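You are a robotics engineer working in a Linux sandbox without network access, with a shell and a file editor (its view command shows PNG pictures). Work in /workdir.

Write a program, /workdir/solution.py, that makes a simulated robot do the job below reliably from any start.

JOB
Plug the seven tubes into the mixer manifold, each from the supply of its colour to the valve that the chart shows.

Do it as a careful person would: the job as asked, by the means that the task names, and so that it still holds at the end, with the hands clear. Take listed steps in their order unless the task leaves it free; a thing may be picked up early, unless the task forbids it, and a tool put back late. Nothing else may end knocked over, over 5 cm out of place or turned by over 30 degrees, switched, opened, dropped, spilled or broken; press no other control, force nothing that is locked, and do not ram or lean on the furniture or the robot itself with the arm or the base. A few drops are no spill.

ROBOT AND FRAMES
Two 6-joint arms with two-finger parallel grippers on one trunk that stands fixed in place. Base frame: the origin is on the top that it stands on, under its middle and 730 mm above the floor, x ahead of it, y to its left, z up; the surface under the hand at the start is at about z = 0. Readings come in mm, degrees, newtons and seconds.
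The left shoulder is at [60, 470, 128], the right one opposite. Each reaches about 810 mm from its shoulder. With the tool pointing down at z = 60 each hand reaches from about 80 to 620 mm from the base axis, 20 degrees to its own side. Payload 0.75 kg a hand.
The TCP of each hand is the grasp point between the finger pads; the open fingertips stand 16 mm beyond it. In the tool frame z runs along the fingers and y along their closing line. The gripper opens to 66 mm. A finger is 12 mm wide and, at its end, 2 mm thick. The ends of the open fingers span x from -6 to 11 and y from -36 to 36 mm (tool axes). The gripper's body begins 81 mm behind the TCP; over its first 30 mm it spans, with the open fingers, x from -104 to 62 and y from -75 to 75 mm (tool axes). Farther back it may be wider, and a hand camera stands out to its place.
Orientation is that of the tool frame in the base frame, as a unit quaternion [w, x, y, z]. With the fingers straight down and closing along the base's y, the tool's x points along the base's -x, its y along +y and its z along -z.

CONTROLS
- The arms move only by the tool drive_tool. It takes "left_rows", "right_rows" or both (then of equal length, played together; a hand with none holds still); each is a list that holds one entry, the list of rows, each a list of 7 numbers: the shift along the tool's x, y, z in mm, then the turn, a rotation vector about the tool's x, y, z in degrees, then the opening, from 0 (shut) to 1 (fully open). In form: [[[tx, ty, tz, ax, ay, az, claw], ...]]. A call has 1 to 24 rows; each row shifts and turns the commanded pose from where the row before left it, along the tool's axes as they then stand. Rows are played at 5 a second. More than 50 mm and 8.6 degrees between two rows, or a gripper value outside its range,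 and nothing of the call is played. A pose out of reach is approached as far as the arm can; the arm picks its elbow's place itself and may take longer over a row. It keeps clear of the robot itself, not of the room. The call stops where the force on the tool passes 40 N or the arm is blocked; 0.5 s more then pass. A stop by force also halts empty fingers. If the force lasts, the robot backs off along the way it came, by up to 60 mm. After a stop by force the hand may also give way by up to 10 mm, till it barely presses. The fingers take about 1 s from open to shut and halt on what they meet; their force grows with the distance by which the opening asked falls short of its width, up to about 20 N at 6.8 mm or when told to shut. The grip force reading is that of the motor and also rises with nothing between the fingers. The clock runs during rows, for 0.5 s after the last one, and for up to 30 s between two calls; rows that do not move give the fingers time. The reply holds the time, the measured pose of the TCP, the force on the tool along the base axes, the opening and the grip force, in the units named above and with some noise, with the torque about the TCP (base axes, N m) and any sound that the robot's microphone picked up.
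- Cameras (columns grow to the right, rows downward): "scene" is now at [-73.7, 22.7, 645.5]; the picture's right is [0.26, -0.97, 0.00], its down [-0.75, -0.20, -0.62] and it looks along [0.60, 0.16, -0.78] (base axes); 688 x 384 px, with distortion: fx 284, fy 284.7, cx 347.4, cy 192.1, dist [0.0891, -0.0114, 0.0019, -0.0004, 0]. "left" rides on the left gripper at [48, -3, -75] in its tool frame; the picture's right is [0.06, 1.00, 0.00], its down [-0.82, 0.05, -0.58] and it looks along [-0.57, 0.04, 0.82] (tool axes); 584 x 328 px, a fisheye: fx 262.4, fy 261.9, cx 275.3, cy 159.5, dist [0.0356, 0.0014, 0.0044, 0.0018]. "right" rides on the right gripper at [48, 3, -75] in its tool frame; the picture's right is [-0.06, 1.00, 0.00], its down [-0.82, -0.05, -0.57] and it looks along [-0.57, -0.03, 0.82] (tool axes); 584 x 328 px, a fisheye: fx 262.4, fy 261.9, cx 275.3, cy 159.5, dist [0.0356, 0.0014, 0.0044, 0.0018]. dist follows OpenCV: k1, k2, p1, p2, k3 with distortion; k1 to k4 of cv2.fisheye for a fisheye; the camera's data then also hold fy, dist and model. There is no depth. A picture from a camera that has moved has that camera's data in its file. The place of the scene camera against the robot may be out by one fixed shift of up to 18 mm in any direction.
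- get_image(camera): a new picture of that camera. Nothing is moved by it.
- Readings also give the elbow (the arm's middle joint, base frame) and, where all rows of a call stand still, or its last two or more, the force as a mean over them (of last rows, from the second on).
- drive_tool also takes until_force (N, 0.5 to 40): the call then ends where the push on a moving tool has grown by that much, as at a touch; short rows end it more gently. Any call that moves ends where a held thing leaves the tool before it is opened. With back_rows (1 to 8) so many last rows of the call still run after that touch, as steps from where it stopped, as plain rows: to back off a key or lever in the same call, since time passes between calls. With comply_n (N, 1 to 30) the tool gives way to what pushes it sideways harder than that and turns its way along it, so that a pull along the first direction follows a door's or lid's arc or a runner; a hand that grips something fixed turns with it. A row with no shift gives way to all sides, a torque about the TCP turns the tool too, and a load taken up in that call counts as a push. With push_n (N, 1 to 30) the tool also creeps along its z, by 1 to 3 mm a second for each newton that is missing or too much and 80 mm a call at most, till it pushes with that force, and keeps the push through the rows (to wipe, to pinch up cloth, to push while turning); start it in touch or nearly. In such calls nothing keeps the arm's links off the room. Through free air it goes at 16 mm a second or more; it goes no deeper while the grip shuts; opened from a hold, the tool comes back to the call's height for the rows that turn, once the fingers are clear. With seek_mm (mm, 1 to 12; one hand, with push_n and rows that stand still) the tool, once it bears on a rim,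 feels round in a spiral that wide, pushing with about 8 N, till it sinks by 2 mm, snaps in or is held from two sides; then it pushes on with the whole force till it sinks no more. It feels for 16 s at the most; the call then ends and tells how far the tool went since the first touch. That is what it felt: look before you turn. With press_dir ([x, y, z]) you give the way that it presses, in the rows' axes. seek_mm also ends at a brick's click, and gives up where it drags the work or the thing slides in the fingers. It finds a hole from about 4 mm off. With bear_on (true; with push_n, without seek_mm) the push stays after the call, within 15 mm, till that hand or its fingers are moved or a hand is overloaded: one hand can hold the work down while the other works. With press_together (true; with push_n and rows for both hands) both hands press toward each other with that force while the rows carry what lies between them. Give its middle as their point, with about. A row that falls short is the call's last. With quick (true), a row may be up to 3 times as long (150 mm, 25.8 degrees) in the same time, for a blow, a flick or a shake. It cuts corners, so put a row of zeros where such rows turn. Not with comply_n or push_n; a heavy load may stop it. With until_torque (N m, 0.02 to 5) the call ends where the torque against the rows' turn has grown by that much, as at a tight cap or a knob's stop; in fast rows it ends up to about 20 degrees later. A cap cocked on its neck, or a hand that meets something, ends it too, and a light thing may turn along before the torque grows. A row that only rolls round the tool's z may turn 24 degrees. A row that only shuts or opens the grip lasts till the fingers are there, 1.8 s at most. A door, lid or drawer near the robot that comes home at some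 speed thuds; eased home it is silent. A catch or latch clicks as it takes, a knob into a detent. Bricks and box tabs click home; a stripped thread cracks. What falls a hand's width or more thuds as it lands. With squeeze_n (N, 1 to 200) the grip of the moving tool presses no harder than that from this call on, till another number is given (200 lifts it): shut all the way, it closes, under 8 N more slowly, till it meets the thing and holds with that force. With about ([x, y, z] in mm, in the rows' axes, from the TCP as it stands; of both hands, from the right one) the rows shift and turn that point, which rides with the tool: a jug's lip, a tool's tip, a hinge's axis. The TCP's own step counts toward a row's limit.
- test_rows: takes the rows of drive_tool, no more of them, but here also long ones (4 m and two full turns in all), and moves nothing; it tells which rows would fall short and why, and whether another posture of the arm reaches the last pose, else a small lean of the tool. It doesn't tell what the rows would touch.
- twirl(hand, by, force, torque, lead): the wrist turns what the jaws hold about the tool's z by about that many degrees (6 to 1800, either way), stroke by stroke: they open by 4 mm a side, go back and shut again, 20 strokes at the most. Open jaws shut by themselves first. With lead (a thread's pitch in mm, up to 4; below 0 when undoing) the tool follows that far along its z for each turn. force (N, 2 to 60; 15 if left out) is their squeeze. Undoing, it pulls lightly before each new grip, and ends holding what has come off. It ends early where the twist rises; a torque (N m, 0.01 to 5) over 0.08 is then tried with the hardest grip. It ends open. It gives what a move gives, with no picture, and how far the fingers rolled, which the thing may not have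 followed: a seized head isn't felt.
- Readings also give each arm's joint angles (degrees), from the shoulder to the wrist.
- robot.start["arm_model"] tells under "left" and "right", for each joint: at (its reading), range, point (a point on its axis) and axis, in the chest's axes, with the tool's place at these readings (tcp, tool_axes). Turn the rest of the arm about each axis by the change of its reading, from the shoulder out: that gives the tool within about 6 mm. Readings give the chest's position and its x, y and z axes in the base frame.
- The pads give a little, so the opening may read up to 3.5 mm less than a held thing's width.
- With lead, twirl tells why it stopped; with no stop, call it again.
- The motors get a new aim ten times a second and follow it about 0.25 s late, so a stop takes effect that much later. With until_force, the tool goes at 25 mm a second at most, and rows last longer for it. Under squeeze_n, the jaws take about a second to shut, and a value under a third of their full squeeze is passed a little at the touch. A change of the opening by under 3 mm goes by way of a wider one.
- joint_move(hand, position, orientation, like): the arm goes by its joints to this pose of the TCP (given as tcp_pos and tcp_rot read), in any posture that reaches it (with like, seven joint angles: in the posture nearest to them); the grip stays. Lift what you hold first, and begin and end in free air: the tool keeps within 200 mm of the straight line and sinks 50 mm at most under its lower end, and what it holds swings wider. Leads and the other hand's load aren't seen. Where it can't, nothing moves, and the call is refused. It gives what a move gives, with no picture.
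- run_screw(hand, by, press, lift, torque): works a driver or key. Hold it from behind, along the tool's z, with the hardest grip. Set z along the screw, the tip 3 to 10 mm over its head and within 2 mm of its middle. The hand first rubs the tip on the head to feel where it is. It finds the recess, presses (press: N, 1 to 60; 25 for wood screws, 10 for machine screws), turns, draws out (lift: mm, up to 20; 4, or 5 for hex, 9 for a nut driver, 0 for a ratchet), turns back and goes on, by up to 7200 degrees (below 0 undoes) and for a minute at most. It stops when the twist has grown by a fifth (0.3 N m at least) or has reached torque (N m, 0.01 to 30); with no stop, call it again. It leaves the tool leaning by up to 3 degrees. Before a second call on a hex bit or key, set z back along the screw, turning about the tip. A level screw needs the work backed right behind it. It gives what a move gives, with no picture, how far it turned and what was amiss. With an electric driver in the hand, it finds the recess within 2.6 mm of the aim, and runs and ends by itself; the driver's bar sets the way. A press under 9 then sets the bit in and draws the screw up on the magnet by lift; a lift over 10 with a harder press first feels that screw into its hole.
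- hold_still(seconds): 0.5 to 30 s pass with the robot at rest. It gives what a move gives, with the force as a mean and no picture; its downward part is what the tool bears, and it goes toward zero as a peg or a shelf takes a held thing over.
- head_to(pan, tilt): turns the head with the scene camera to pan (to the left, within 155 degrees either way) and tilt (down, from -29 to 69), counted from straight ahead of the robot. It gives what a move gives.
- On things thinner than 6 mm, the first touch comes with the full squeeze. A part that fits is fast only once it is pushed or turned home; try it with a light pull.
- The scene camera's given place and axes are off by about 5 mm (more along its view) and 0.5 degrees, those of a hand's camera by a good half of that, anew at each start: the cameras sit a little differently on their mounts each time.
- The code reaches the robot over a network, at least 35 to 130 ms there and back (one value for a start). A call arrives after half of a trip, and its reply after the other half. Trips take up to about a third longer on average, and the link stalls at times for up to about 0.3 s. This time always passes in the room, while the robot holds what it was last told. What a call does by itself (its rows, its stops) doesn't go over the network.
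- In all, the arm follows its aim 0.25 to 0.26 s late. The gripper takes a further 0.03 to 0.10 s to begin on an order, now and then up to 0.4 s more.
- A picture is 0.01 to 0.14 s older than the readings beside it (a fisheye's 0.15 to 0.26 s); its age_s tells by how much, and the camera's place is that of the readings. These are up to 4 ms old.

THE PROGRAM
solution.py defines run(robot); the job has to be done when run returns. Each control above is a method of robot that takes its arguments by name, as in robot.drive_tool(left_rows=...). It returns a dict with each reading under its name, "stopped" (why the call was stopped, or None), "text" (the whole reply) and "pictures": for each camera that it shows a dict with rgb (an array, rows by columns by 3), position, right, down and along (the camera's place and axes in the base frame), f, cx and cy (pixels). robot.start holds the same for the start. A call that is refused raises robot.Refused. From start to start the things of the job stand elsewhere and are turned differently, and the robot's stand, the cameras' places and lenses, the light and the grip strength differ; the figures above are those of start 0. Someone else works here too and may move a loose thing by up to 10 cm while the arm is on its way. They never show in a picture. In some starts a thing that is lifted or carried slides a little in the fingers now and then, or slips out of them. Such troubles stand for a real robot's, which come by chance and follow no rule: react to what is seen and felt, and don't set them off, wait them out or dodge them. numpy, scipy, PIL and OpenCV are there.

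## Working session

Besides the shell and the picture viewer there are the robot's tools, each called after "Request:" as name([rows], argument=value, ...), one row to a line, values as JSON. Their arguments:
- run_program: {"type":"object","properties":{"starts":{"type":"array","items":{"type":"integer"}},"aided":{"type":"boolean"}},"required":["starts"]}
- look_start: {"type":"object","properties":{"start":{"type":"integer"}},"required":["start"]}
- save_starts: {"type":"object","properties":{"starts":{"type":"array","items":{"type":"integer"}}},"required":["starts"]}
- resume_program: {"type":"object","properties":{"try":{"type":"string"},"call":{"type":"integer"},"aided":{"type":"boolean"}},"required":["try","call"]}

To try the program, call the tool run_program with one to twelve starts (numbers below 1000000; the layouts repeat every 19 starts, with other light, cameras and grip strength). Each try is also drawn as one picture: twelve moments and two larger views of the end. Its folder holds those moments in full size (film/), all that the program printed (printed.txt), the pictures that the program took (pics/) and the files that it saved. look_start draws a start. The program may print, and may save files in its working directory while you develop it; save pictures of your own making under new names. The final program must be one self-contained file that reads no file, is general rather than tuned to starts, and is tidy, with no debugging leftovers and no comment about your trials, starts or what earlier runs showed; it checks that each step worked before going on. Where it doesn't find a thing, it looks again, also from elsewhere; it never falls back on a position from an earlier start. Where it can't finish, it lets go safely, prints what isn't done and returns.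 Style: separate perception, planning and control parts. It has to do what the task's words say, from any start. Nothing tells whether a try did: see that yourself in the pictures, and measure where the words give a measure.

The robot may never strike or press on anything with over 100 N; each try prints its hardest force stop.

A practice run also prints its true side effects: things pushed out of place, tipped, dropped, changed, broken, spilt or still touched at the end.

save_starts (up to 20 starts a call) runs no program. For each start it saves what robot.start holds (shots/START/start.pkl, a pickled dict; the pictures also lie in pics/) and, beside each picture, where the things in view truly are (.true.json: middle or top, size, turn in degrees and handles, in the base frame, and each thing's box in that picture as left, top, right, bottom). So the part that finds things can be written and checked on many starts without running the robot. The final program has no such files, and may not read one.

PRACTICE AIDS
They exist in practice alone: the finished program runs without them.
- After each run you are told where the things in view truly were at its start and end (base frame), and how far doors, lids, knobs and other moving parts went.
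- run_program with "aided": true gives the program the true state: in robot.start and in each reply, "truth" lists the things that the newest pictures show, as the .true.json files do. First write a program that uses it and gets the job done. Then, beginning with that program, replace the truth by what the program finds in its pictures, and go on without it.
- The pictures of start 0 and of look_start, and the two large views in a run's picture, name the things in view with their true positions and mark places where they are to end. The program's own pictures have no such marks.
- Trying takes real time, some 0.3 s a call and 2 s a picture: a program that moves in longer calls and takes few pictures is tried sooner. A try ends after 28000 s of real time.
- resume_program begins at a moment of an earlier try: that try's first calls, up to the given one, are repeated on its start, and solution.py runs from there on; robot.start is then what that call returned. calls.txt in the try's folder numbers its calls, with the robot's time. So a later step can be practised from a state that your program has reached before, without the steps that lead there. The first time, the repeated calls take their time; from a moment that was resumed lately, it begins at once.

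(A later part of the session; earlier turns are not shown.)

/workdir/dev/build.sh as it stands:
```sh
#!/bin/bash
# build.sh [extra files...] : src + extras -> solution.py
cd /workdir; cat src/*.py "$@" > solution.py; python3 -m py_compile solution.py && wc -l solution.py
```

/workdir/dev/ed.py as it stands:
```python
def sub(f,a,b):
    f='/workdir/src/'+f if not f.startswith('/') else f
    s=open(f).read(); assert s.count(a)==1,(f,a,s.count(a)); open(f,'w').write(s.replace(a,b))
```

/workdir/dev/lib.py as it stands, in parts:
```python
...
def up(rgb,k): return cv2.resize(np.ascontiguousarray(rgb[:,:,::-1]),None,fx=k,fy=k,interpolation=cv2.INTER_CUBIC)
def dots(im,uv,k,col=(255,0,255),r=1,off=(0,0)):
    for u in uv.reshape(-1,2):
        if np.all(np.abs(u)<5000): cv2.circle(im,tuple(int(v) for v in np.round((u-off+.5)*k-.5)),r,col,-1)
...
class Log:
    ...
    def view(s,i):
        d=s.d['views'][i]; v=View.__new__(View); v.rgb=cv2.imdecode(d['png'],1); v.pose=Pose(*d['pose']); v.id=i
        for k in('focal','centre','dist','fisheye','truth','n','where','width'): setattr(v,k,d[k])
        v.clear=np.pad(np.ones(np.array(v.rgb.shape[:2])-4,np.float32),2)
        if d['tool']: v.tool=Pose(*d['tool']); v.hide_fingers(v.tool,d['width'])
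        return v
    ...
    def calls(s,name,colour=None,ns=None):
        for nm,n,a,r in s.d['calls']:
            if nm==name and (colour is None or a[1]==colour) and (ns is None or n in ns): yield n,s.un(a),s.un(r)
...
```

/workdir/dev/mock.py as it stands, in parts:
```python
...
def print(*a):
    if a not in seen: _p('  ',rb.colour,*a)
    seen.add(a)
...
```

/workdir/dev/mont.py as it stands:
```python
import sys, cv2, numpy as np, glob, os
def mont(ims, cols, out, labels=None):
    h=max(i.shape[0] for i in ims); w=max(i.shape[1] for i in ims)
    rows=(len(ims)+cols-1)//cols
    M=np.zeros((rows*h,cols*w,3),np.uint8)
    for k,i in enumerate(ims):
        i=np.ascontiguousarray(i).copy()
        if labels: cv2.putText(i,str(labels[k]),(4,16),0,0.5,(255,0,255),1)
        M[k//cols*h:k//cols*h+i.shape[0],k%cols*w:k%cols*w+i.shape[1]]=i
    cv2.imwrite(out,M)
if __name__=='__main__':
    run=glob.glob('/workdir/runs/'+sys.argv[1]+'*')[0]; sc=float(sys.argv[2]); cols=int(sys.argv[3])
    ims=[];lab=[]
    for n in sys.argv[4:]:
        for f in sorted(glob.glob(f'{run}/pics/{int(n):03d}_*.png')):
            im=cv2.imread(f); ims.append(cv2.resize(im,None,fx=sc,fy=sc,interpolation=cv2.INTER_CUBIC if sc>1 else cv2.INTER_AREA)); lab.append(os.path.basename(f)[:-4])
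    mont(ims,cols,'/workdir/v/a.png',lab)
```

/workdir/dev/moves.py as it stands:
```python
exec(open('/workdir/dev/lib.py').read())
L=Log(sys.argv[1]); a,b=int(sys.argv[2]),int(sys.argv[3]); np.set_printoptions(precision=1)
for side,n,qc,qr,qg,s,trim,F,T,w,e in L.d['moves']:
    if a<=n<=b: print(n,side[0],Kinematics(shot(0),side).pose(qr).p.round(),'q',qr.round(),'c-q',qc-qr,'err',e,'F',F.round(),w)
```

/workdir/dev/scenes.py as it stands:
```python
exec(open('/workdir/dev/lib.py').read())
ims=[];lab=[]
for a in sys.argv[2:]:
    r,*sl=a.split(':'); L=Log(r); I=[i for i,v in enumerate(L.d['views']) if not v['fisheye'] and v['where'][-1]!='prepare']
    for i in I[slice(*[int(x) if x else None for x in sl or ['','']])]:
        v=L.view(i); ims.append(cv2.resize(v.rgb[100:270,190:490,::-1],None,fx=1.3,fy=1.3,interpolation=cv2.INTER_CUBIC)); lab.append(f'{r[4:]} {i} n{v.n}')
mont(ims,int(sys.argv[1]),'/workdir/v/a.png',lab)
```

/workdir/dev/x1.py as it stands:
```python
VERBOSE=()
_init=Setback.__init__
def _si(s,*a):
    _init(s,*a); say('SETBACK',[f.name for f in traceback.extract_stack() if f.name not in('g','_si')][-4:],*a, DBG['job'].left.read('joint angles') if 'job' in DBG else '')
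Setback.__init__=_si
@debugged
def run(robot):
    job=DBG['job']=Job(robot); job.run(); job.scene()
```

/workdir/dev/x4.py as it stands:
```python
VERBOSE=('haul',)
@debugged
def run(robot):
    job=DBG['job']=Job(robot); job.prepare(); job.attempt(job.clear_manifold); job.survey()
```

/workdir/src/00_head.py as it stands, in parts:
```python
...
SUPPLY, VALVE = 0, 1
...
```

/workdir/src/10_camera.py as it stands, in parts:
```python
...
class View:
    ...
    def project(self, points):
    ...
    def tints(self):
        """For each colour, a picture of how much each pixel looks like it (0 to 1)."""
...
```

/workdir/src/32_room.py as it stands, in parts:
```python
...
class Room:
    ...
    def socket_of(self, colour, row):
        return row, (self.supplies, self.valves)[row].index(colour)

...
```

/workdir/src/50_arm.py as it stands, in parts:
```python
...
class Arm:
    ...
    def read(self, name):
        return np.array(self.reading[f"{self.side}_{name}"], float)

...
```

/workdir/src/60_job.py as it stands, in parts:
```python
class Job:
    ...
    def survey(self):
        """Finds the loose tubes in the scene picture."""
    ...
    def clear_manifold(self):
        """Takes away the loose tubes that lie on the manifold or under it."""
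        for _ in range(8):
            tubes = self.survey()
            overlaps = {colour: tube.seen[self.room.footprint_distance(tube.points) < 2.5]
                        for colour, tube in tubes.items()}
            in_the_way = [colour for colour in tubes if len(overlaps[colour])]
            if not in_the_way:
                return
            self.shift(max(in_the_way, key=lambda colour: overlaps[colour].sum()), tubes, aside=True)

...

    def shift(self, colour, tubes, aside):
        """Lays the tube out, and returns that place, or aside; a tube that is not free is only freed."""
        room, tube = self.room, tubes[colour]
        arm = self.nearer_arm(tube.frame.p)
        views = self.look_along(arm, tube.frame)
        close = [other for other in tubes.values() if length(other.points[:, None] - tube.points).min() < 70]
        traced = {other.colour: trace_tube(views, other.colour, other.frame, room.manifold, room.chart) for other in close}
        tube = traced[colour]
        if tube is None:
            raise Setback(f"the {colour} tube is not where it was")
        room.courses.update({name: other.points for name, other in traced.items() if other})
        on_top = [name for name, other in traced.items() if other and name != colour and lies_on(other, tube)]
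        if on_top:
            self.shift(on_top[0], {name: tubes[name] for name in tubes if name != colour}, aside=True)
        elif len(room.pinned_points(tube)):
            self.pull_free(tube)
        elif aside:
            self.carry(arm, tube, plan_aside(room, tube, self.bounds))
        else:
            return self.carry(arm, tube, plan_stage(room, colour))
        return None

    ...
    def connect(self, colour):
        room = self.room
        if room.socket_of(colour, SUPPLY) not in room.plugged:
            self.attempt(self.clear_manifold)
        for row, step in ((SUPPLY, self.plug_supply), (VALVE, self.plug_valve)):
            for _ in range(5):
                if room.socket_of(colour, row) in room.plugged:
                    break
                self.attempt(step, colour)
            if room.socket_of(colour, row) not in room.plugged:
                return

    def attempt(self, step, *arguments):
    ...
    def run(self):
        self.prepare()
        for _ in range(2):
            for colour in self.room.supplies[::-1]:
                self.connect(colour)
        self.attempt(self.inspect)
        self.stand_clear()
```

View /workdir/v/a.png

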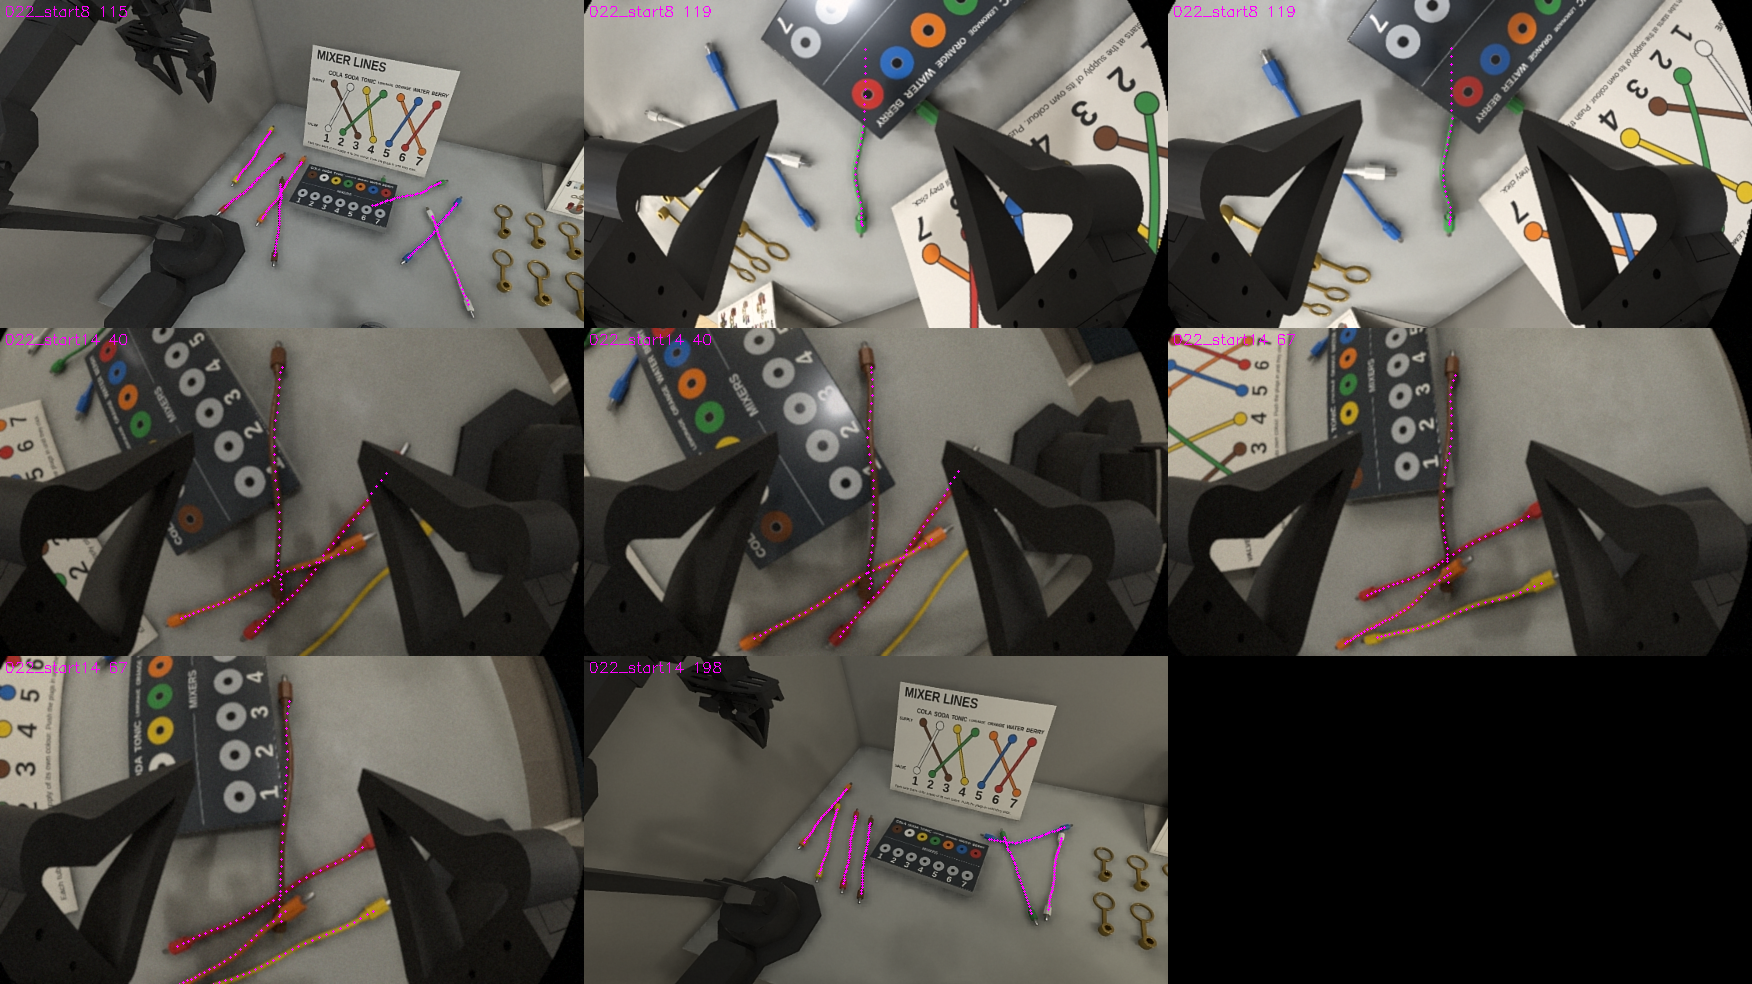

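```bash
cd /workdir; cat > /tmp/v.py <<'EOF'
exec(open('/workdir/dev/lib.py').read())
L=Log('022_start8'); ims=[]
for n,a,r in L.calls('trace_tube','green',(119,)): T=r
print(T.points[::8].round(), T.seen[::8])
for i,d in enumerate(L.d['views']):
    if 120<=d['n']<=125:
        v=L.view(i); im=up(v.rgb,1); dots(im,v.project(T.points[::2]),1); ims+= [im, cv2.cvtColor((v.tints['green']*255).astype(np.uint8),cv2.COLOR_GRAY2BGR)]
mont(ims,2,'/workdir/v/a.png')
EOF
python3 /tmp/v.py
```

```text
[[366.  98.   3.]
 [376.  87.   3.]
 [387.  75.   3.]
 [398.  63.   3.]
 [409.  51.   4.]
 [419.  40.   9.]
 [428.  27.   6.]
 [436.  13.   5.]
 [444.  -0.   6.]
 [455. -13.   7.]
 [466. -24.   7.]
 [479. -33.   8.]
 [492. -42.  12.]
 [503. -53.  13.]
 [513. -64.   8.]] [0.   0.   0.   0.   0.   0.5  0.71 0.68 0.68 0.75 0.78 0.73 0.77 0.92 0.99]
```

View /workdir/v/a.png

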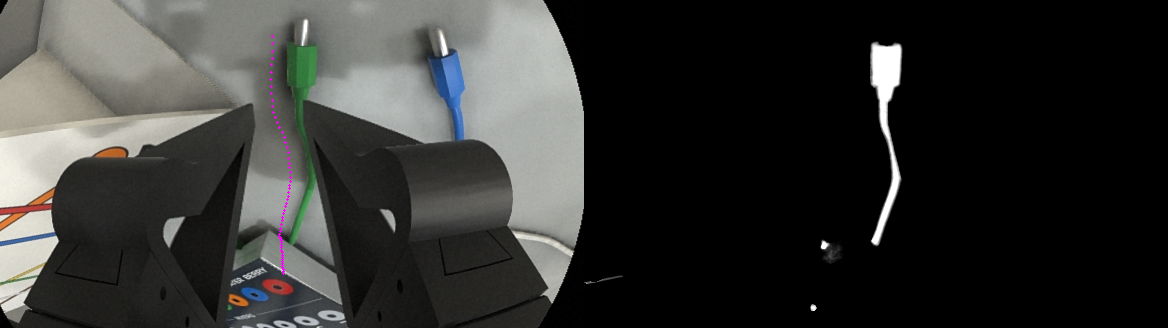

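```bash
cd /workdir; cat > /tmp/e.py <<'EOF'
exec(open('/workdir/dev/ed.py').read())
sub('60_job.py','''        if room.socket_of(colour, SUPPLY) not in room.plugged:
            self.attempt(self.clear_manifold)
''','')
sub('60_job.py','''        for _ in range(2):
            for colour''','''        for _ in range(2):
            self.attempt(self.clear_manifold)
            for colour''')
sub('60_job.py','''        for _ in range(8):
            tubes = self.survey()
            overlaps''','''        for _ in range(12):
            tubes = self.survey()
            overlaps''')
sub('60_job.py','''            self.shift(max(in_the_way, key=lambda colour: overlaps[colour].sum()), tubes, aside=True)''','''            self.attempt(self.shift, max(in_the_way, key=lambda colour: overlaps[colour].sum()), tubes)''')
sub('60_job.py','def shift(self, colour, tubes, aside):','def shift(self, colour, tubes, aside=True):')
sub('60_job.py','if name != colour}, aside=True)','if name != colour})')
EOF
python3 /tmp/e.py; bash dev/build.sh dev/dbg.py dev/x1.py dev/x4.py
```

```text
1768 solution.py
```

Request:
run_program(starts=[8,27], aided=true)

```text
start 8: the program ran to its end; ended at 539 s after 289 calls; force stops 0; side effects: none; picture: runs/023_start8/film.png
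truly, at the start (base frame, mm): brown tube middle [220.0, 338.0, 6.0]; brown plug middle [109.0, 288.0, 7.0], turned 114.0 degrees; brown plug middle [331.0, 388.0, 8.0], turned 115.0 degrees; white tube middle [267.0, -118.0, 6.0]; white plug middle [160.0, -176.0, 7.0], turned 118.0 degrees; white plug middle [374.0, -58.0, 8.0], turned 120.0 degrees; yellow tube middle [409.0, 530.0, 5.0]; yellow plug middle [287.0, 522.0, 7.0], turned 94.0 degrees; yellow plug middle [531.0, 538.0, 7.0], turned 94.0 degrees; green tube middle [329.0, 115.0, 6.0]; green plug middle [207.0, 115.0, 21.0], turned 89.0 degrees; green plug middle [453.0, 115.0, 18.0], turned 94.0 degrees; orange tube middle [315.0, 374.0, 5.0]; orange plug middle [193.0, 379.0, 7.0], turned 88.0 degrees; orange plug middle [437.0, 369.0, 7.0], turned 88.0 degrees; blue tube middle [331.0, -79.0, 5.0]
truly, at the end (base frame, mm): brown tube middle [220.0, 338.0, 6.0]; brown plug middle [109.0, 288.0, 7.0], turned 114.0 degrees; brown plug middle [331.0, 388.0, 8.0], turned 115.0 degrees; white tube middle [267.0, -118.0, 6.0]; white plug middle [160.0, -176.0, 7.0], turned 118.0 degrees; white plug middle [374.0, -58.0, 8.0], turned 120.0 degrees; yellow tube middle [409.0, 530.0, 5.0]; yellow plug middle [287.0, 522.0, 7.0], turned 94.0 degrees; yellow plug middle [531.0, 538.0, 7.0], turned 94.0 degrees; green tube middle [405.0, 31.0, 4.0]; green plug middle [440.0, -82.0, 9.0], turned -163.0 degrees; green plug middle [437.0, 117.0, 9.0], turned 89.0 degrees; orange tube middle [315.0, 374.0, 5.0]; orange plug middle [193.0, 379.0, 7.0], turned 88.0 degrees; orange plug middle [437.0, 369.0, 7.0], turned 88.0 degrees; blue tube middle [331.0, -79.0, 5.0]

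start 27: the program ran to its end; ended at 512 s after 290 calls; force stops 0; side effects: none; picture: runs/023_start27/film.png
truly, at the start (base frame, mm): brown tube middle [220.0, 338.0, 6.0]; brown plug middle [109.0, 288.0, 7.0], turned 114.0 degrees; brown plug middle [331.0, 388.0, 8.0], turned 115.0 degrees; white tube middle [267.0, -118.0, 6.0]; white plug middle [160.0, -176.0, 7.0], turned 118.0 degrees; white plug middle [374.0, -58.0, 8.0], turned 120.0 degrees; yellow tube middle [409.0, 530.0, 5.0]; yellow plug middle [287.0, 522.0, 7.0], turned 94.0 degrees; yellow plug middle [531.0, 538.0, 7.0], turned 94.0 degrees; green tube middle [329.0, 115.0, 6.0]; green plug middle [207.0, 115.0, 21.0], turned 89.0 degrees; green plug middle [453.0, 115.0, 18.0], turned 94.0 degrees; orange tube middle [315.0, 374.0, 5.0]; orange plug middle [193.0, 379.0, 7.0], turned 88.0 degrees; orange plug middle [437.0, 369.0, 7.0], turned 88.0 degrees; blue tube middle [331.0, -79.0, 5.0]
truly, at the end (base frame, mm): brown tube middle [220.0, 338.0, 6.0]; brown plug middle [109.0, 288.0, 7.0], turned 114.0 degrees; brown plug middle [331.0, 388.0, 8.0], turned 115.0 degrees; white tube middle [267.0, -118.0, 6.0]; white plug middle [160.0, -176.0, 7.0], turned 118.0 degrees; white plug middle [374.0, -58.0, 8.0], turned 120.0 degrees; yellow tube middle [409.0, 530.0, 5.0]; yellow plug middle [287.0, 522.0, 7.0], turned 94.0 degrees; yellow plug middle [531.0, 538.0, 7.0], turned 94.0 degrees; green tube middle [408.0, 31.0, 4.0]; green plug middle [447.0, -81.0, 8.0], turned -152.0 degrees; green plug middle [438.0, 119.0, 9.0], turned -176.0 degrees; orange tube middle [315.0, 374.0, 5.0]; orange plug middle [193.0, 379.0, 7.0], turned 88.0 degrees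; orange plug middle [437.0, 369.0, 7.0], turned 88.0 degrees; blue tube middle [331.0, -79.0, 5.0]
```

```bash
cd /workdir; python3 dev/scenes.py 4 023_start8 023_start27; for s in 8 27; do grep -v -e '^\[[0-9]* [0-9]*\]    ' -e track_man -e cal runs/023_start$s/printed.txt | cut -c1-200 | tr -s ' '| head -30; grep -e '^\[[0-9]* [0-9]*\]    ' runs/023_start$s/printed.txt | tr -s ' ' | cut -c1-130 | awk 'NR%4==0' | head -32; done
```

```text
[40 77] plan_pull green press [352.1 321.1 48.8] grip [240. 116.9 22.4] z [ 5. 0.3 -8.7] end [ 472.5 -159.1 44.4]
[95 133] SETBACK ['pull_free', 'haul', 'follow', 'play'] the right arm fell short: stopped in row 1 (right hand): the arm was blocked; the commanded pose is now the measured one [ 27. 4.3 0. 121
Setback: the right arm fell short: stopped in row 1 (right hand): the arm was blocked; the commanded pose is now the measured one.
[106 153] lies_on ('white', 'green', False)
[106 153] lies_on ('blue', 'green', False)
[106 153] plan_pull green press [288.5 322.5 48.9] grip [451.3 -55.4 17. ] z [ 0. 0. -10.] end [515. -99.6 38.7]
[112 169] SETBACK ['attempt', 'shift', 'pull_free', 'take_tube'] the green tube has moved [ 33.1 -6.4 0. 134.3 1.4 52. 30.6]
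Setback: the green tube has moved.
[123 188] lies_on ('white', 'green', False)
[123 188] lies_on ('blue', 'green', False)
[123 188] plan_pull green press [288.5 322.5 48.9] grip [448.2 -50.1 17. ] z [ 0. 0. -10.] end [512.4 -94.2 38.8]
[129 204] SETBACK ['attempt', 'shift', 'pull_free', 'take_tube'] the green tube has moved [ 33. -6.5 0. 134.5 1.5 51.3 30.1]
Setback: the green tube has moved.
[140 224] lies_on ('white', 'green', False)
[140 224] lies_on ('blue', 'green', False)
[140 224] plan_pull green press [288.5 322.5 48.9] grip [450.4 -55.9 17. ] z [ 0. 0. -10.] end [ 513.9 -105.8 38.7]
[146 240] SETBACK ['attempt', 'shift', 'pull_free', 'take_tube'] the green tube has moved [ 33.3 -6.2 0. 134.2 1.5 52. 30.7]
Setback: the green tube has moved.
[157 260] lies_on ('white', 'green', False)
[157 260] lies_on ('blue', 'green', False)
[157 260] plan_pull green press [288.5 322.5 48.9] grip [449.2 -50.7 17. ] z [ 0. 0. -10.] end [508.6 -96.7 38.8]
[163 275] SETBACK ['attempt', 'shift', 'pull_free', 'take_tube'] the green tube has moved [ 33.1 -6.4 0. 134.4 1.6 51.8 30.2]
Setback: the green tube has moved.
[174 295] lies_on ('white', 'green', False)
[174 295] lies_on ('blue', 'green', False)
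[174 295] plan_pull green press [288.5 322.5 48.9] grip [451.2 -55.2 17. ] z [ 0. 0. -10.] end [514.9 -99.4 38.7]
[180 311] SETBACK ['attempt', 'shift', 'pull_free', 'take_tube'] the green tube has moved [ 32.7 -6. 0. 133.9 1.6 51.8 29.7]
Setback: the green tube has moved.
[191 331] lies_on ('white', 'green', False)
[191 331] lies_on ('blue', 'green', False)
[56 102] r [242. 90.1 44.4] err [ -0.1 -1.1 -18.5] F [ 4.9 17.9 -8.4] w 5.1
[60 105] r [247.1 59.9 44.4] err [ -3.6 -1.5 -16.4] F [ 2.4 20.1 -10.9] w 4.8
[64 108] r [259.3 30.5 44.4] err [ -2.2 -1.3 -11.9] F [ 2.2 24.7 -11.6] w 4.8
[68 112] r [286.2 -4. 44.4] err [-2. -3.1 -2.9] F [ 2.5 7.7 -2.6] w 4.8
[72 115] r [310.3 -25.8 44.4] err [ 2.8 -3.5 0.8] F [ 2.8 9.4 -3.6] w 4.5
[76 118] r [342.2 -44.1 44.4] err [-4.7 1.2 2.3] F [-2. 1. -0.8] w 4.5
[80 122] r [376. -54.4 44.4] err [-6.7 2.4 2.5] F [-3.5 0.5 -1.3] w 4.2
[84 125] r [401.8 -55.6 44.4] err [8. 1. 5.8] F [-5.6 6.1 -2. ] w 4.2
[88 128] r [442.2 -52.9 44.4] err [-0.7 4.9 2.6] F [-9.2 3.2 -2.7] w 4.2
[92 131] r [445.5 -61.8 44.4] err [-5.7 5. -4.2] F [ 0.1 20. -4. ] w 4.2
[40 77] plan_pull green press [353.6 320.9 49.3] grip [239.9 117.5 24.4] z [ 5. 0.3 -8.7] end [ 468.7 -158.6 46.4]
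[48 94] heard: thud
[96 132] SETBACK ['pull_free', 'haul', 'follow', 'play'] the right arm fell short: stopped in row 1 (right hand): the arm was blocked; the commanded pose is now the measured one [ 26.9 4.6 0. 120
Setback: the right arm fell short: stopped in row 1 (right hand): the arm was blocked; the commanded pose is now the measured one.
[107 151] lies_on ('white', 'green', False)
[107 151] lies_on ('blue', 'green', False)
[107 151] plan_pull green press [288.4 322.2 49.5] grip [460.5 -61.7 21.7] z [ 0. 0. -10.] end [ 488.3 -147.9 43.7]
[113 165] SETBACK ['attempt', 'shift', 'pull_free', 'take_tube'] the green tube has moved [ 32.8 -6.5 0. 134.5 1.9 51.7 30.3]
Setback: the green tube has moved.
[124 183] lies_on ('white', 'green', False)
[124 183] lies_on ('blue', 'green', False)
[124 183] plan_pull green press [288.3 322.2 49.5] grip [457.8 -56.3 23.2] z [ 0. 0. -10.] end [ 491.5 -134.3 45.2]
[130 198] SETBACK ['attempt', 'shift', 'pull_free', 'take_tube'] the green tube has moved [ 32.9 -6.3 0. 134.2 1.8 52.2 30.2]
Setback: the green tube has moved.
[141 217] lies_on ('white', 'green', False)
[141 217] lies_on ('blue', 'green', False)
[141 217] plan_pull green press [288.7 322.2 49.5] grip [457.9 -57.2 24.6] z [ 0. 0. -10.] end [ 485.4 -143.5 46.6]
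[147 232] SETBACK ['attempt', 'shift', 'pull_free', 'take_tube'] the green tube has moved [ 32.4 -6.4 0. 134.4 1.9 51.6 29.7]
Setback: the green tube has moved.
[158 251] lies_on ('white', 'green', False)
[158 251] lies_on ('blue', 'green', False)
[158 251] plan_pull green press [288.7 322.2 49.5] grip [457.9 -56.5 21.3] z [ 0. 0. -10.] end [ 485. -142.9 43.3]
[164 266] SETBACK ['attempt', 'shift', 'pull_free', 'take_tube'] the green tube has moved [ 32.8 -6.2 0. 134.1 2.2 51.9 30.1]
Setback: the green tube has moved.
[175 285] lies_on ('white', 'green', False)
[175 285] lies_on ('blue', 'green', False)
[175 285] plan_pull green press [288.8 322.2 49.5] grip [458. -54.8 22.2] z [ 0. 0. -10.] end [ 484. -141.7 44.2]
[181 299] SETBACK ['attempt', 'shift', 'pull_free', 'take_tube'] the green tube has moved [ 32.8 -6.1 0. 134. 2. 51.8 29.7]
Setback: the green tube has moved.
[192 318] lies_on ('white', 'green', False)
[57 102] r [241.2 93. 46.4] err [ -0.7 -0.6 -20.8] F [ 4.1 20.6 -9.9] w 4.6
[61 105] r [246.7 61.8 46.4] err [ -3.4 -1.7 -20.2] F [ 2.2 21.3 -13. ] w 4.6
[65 108] r [255.1 36.1 46.4] err [ -3. -0.6 -12.8] F [ 3.5 23.4 -13.5] w 4.6
[69 111] r [285.4 -1.2 46.4] err [-1.8 0.8 -1. ] F [ 3.2 9.2 -5.4] w 4.6
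[73 114] r [311.3 -23.9 46.4] err [-3.6 3.3 1.7] F [ 4.3 10. -4.5] w 4.6
[77 117] r [334.7 -37.3 46.4] err [-3.2 3.1 4.8] F [-0.6 3.9 -2.8] w 4.6
[81 120] r [373.9 -51.5 46.4] err [-3.7 4.2 4.9] F [-3.9 1.9 -1.1] w 4.6
[85 123] r [408. -55. 46.4] err [-1.3 5.2 3.6] F [-5.3 1.1 -2.1] w 4.6
[89 126] r [441.2 -51.5 46.4] err [-1.2 5.8 5.2] F [-8.2 1.2 -2.8] w 4.6
[93 130] r [443.2 -59.2 46.4] err [-5.7 5.4 -3.4] F [ 0.3 19.8 -5. ] w 4.6
```

View /workdir/v/a.png

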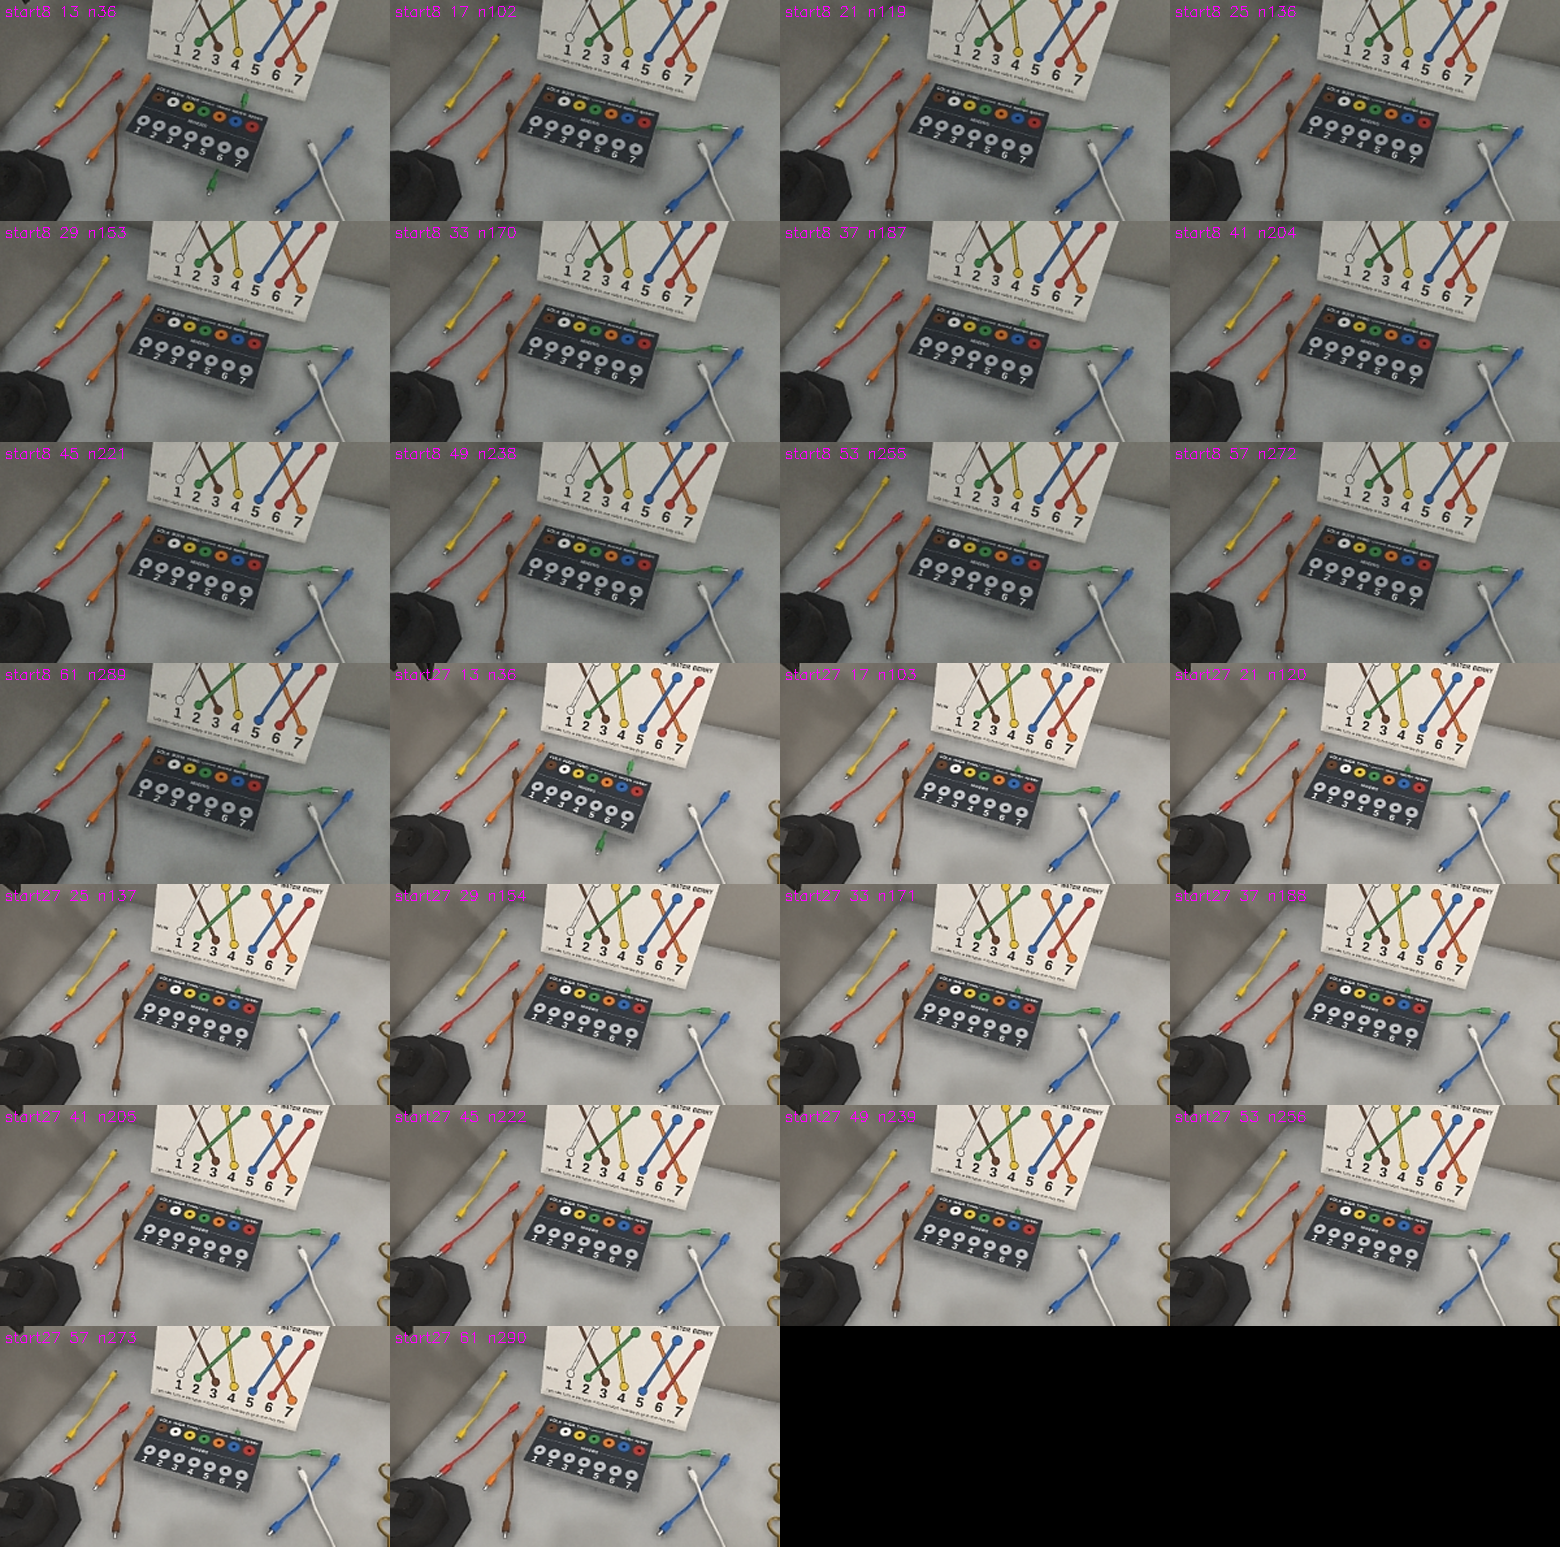

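```bash
cd /workdir; cat src/31_calibration.py; python3 dev/moves.py 023_start27 44 54; python3 dev/moves.py 023_start27 93 96; for d in runs/018_start* runs/017_start* runs/023_start27; do echo $d $(grep ' cal ' $d/printed.txt | awk -F'[][]' '{print $2,"|",$8}' | sed -n '3p;$p' | tr -s ' ') $(grep track_man $d/printed.txt | sed -n 12p | cut -d"'" -f2); done
```

```text
def calibrate(model, mount, sightings, manifold, known):
    """Joint offsets, camera mount and manifold pose that agree best with the sightings.

    A sighting is the joint readings and the camera's pose against the manifold. With known,
    the manifold's pose is trusted.
    """
    trust = np.array([1.0 if known else 0.2, 0.4, 0.4, 3, 3, 3] + [2.5] * 3 + [0.25] * 3
                     + ([3, 3, 1, 0.4, 0.4, 0.5] if known else [20, 20, 1, 0.5, 0.5, 3]))

    def unpack(x):
        return (x[:6], Pose(x[6:9], turn_by(x[9:12])) * mount,
                Pose(manifold.p + x[12:15], turn_by(x[15:]) @ manifold.R))

    def misfits(x):
        offsets, camera, board = unpack(x)
        errors = [(board * seen * camera.inverse()).inverse() * model.pose(q + offsets) for q, seen in sightings]
        return np.array([np.append(e.p, 3 * turn_vector(e.R)) for e in errors])

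    x = least_squares(lambda x: np.append(misfits(x) / 0.3, x / trust), np.zeros(18), loss="soft_l1", f_scale=2).x
    return (*unpack(x), length(misfits(x)))
44 l [342. 321.  49.] q [ 27.   5. 121.   2.  57.  24.] c-q [ 0.2  1.3  1.6  0.2 -0.4  0.2] err [ 0.5  0.2 -1.1] F [ 2. -1. 22.] 0.0
45 r [209. 117.  59.] q [ 86.  57.  36. -31.  84.  85.] c-q [-0.1 -0.3 -0.9  0.7  0.1 -0.2] err [-0.6 -2.2 -7. ] F [ -0. -10.   0.] 20.0
47 r [227. 119.  36.] q [ 84.  59.  35. -31.  81.  85.] c-q [-0.1 -0.3 -1.1  0.7 -0.1 -0.5] err [ 2.2 -0.6 -1.8] F [-1. -8.  1.] 20.0
48 r [233. 121.  23.] q [ 83.  61.  35. -31.  80.  85.] c-q [-0.2 -0.4 -0.9  0.7 -0.2 -0.4] err [-0.7  0.2 -0.3] F [-1. -7.  1.] 20.0
49 r [234. 120.  20.] q [ 83.  61.  36. -31.  80.  85.] c-q [-0.1 -0.3 -0.5  0.7  0.2 -0. ] err [-0.2 -0.5 -2.4] F [-0.  2.  1.] 20.0
50 r [234. 120.  20.] q [ 83.  61.  36. -31.  80.  85.] c-q [-0.1 -0.3 -0.4  0.6  0.   0.1] err [-0.1 -0.4 -1.7] F [-0.  3.  1.] 20.0
51 r [234. 120.  18.] q [ 83.  61.  36. -31.  80.  85.] c-q [-0.1 -0.4 -0.2  0.7 -0.1  0. ] err [ 0.  -0.7 -2.6] F [0. 3. 2.] 20.0
52 r [234. 119.  17.] q [ 83.  61.  36. -31.  79.  85.] c-q [-0.1 -0.4 -0.5  0.7 -0.   0. ] err [-0.3 -1.2 -3.1] F [-1. -5.  1.] 20.0
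53 r [234. 119.  16.] q [ 83.  61.  35. -32.  80.  85.] c-q [-0.1 -0.7 -0.1  0.9 -0.3 -0.3] err [ 0.1 -1.2 -4.2] F [ -1. -10.   0.] 4.6
54 r [233. 114.  17.] q [ 84.  52.  55. -36.  65.  95.] c-q [ 0.2 -4.5  0.4  0.5 -0.3  0.1] err [  0.3  -3.8 -27.2] F [ 3. 20. -8.] 4.6
93 r [433. -51.  38.] q [ 39.  39.  72.  30.  60. -77.] c-q [-6.9 -1.9  0.1 -1.1  0.3 -0.3] err [-5.7  5.4 -3.4] F [ 0. 20. -5.] 4.6
94 r [433. -53.  38.] q [ 39.  39.  73.  30.  60. -78.] c-q [-7.7 -2.   0.4 -1.3  0.1 -0.4] err [-4.2  5.1 -3.3] F [ 0. 21. -6.] 4.6
runs/018_start10 22 36 | 388.1 190.2 34.1 34 66 | 381.2 185.2 34.3 [-6.7 -5.2 0.5] [-0.1 -0.3 -0.8]
runs/018_start11 22 37 | 365.2 192.9 33.2 34 68 | 369.5 193.9 33.6 [4.4 1.1 1. ] [0. 0.3 1. ]
runs/018_start12 22 39 | 397.2 179.4 32.4 34 70 | 394.8 178.2 32.4 [-2.6 -0.7 0.1] [ 0.3 -0.2 -0.5]
runs/018_start14 22 37 | 345.3 183.2 32.9 34 67 | 345.2 184.4 33.1 [-0.3 1.1 0.2] [ 0. 0.1 -0. ]
runs/018_start2 22 37 | 394.8 193.8 32.3 22 37 | 394.8 193.8 32.3 [-0.1 -0.1 0.2] [-0. 0. 0.1]
runs/018_start4 22 38 | 374.5 197. 31.3 34 69 | 373. 196.2 31.4 [-1.5 -0.7 -0. ] [ 0.1 -0.3 -0.3]
runs/018_start5 22 37 | 275.4 175.3 32.3 34 67 | 275. 176.8 32.5 [0.2 1.2 0.1] [-0.3 0. -0.2]
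runs/018_start8 22 36 | 344.9 194.5 34.4 34 67 | 338.1 190.2 34.6 [-6.9 -4.4 0.1] [-0. -0.5 -1.3]
runs/017_start0 22 35 | 405.6 171.8 32.8 34 64 | 406.3 171.6 33. [ 1.2 -0.9 0.1] [-0.2 0.1 0.1]
runs/017_start1 22 36 | 334.9 178. 32.7 34 66 | 338.2 181.3 32.7 [3.6 3.1 0. ] [-0.2 0.2 0.6]
runs/017_start3 22 36 | 413.7 190. 32.1 22 36 | 413.7 190. 32.1 [-0.3 0.5 0.4] [-0. 0. -0.]
runs/017_start9 22 36 | 338.1 194.5 33.2 34 64 | 332.7 187.5 33.3 [-5.7 -6.3 -0.1] [ 0.1 -0. -0.9]
runs/023_start27 22 37 | 345.3 194. 34.8 34 66 | 337.7 189.6 35. [-7.5 -4.4 0.2] [-0. -0.5 -1.6]
```

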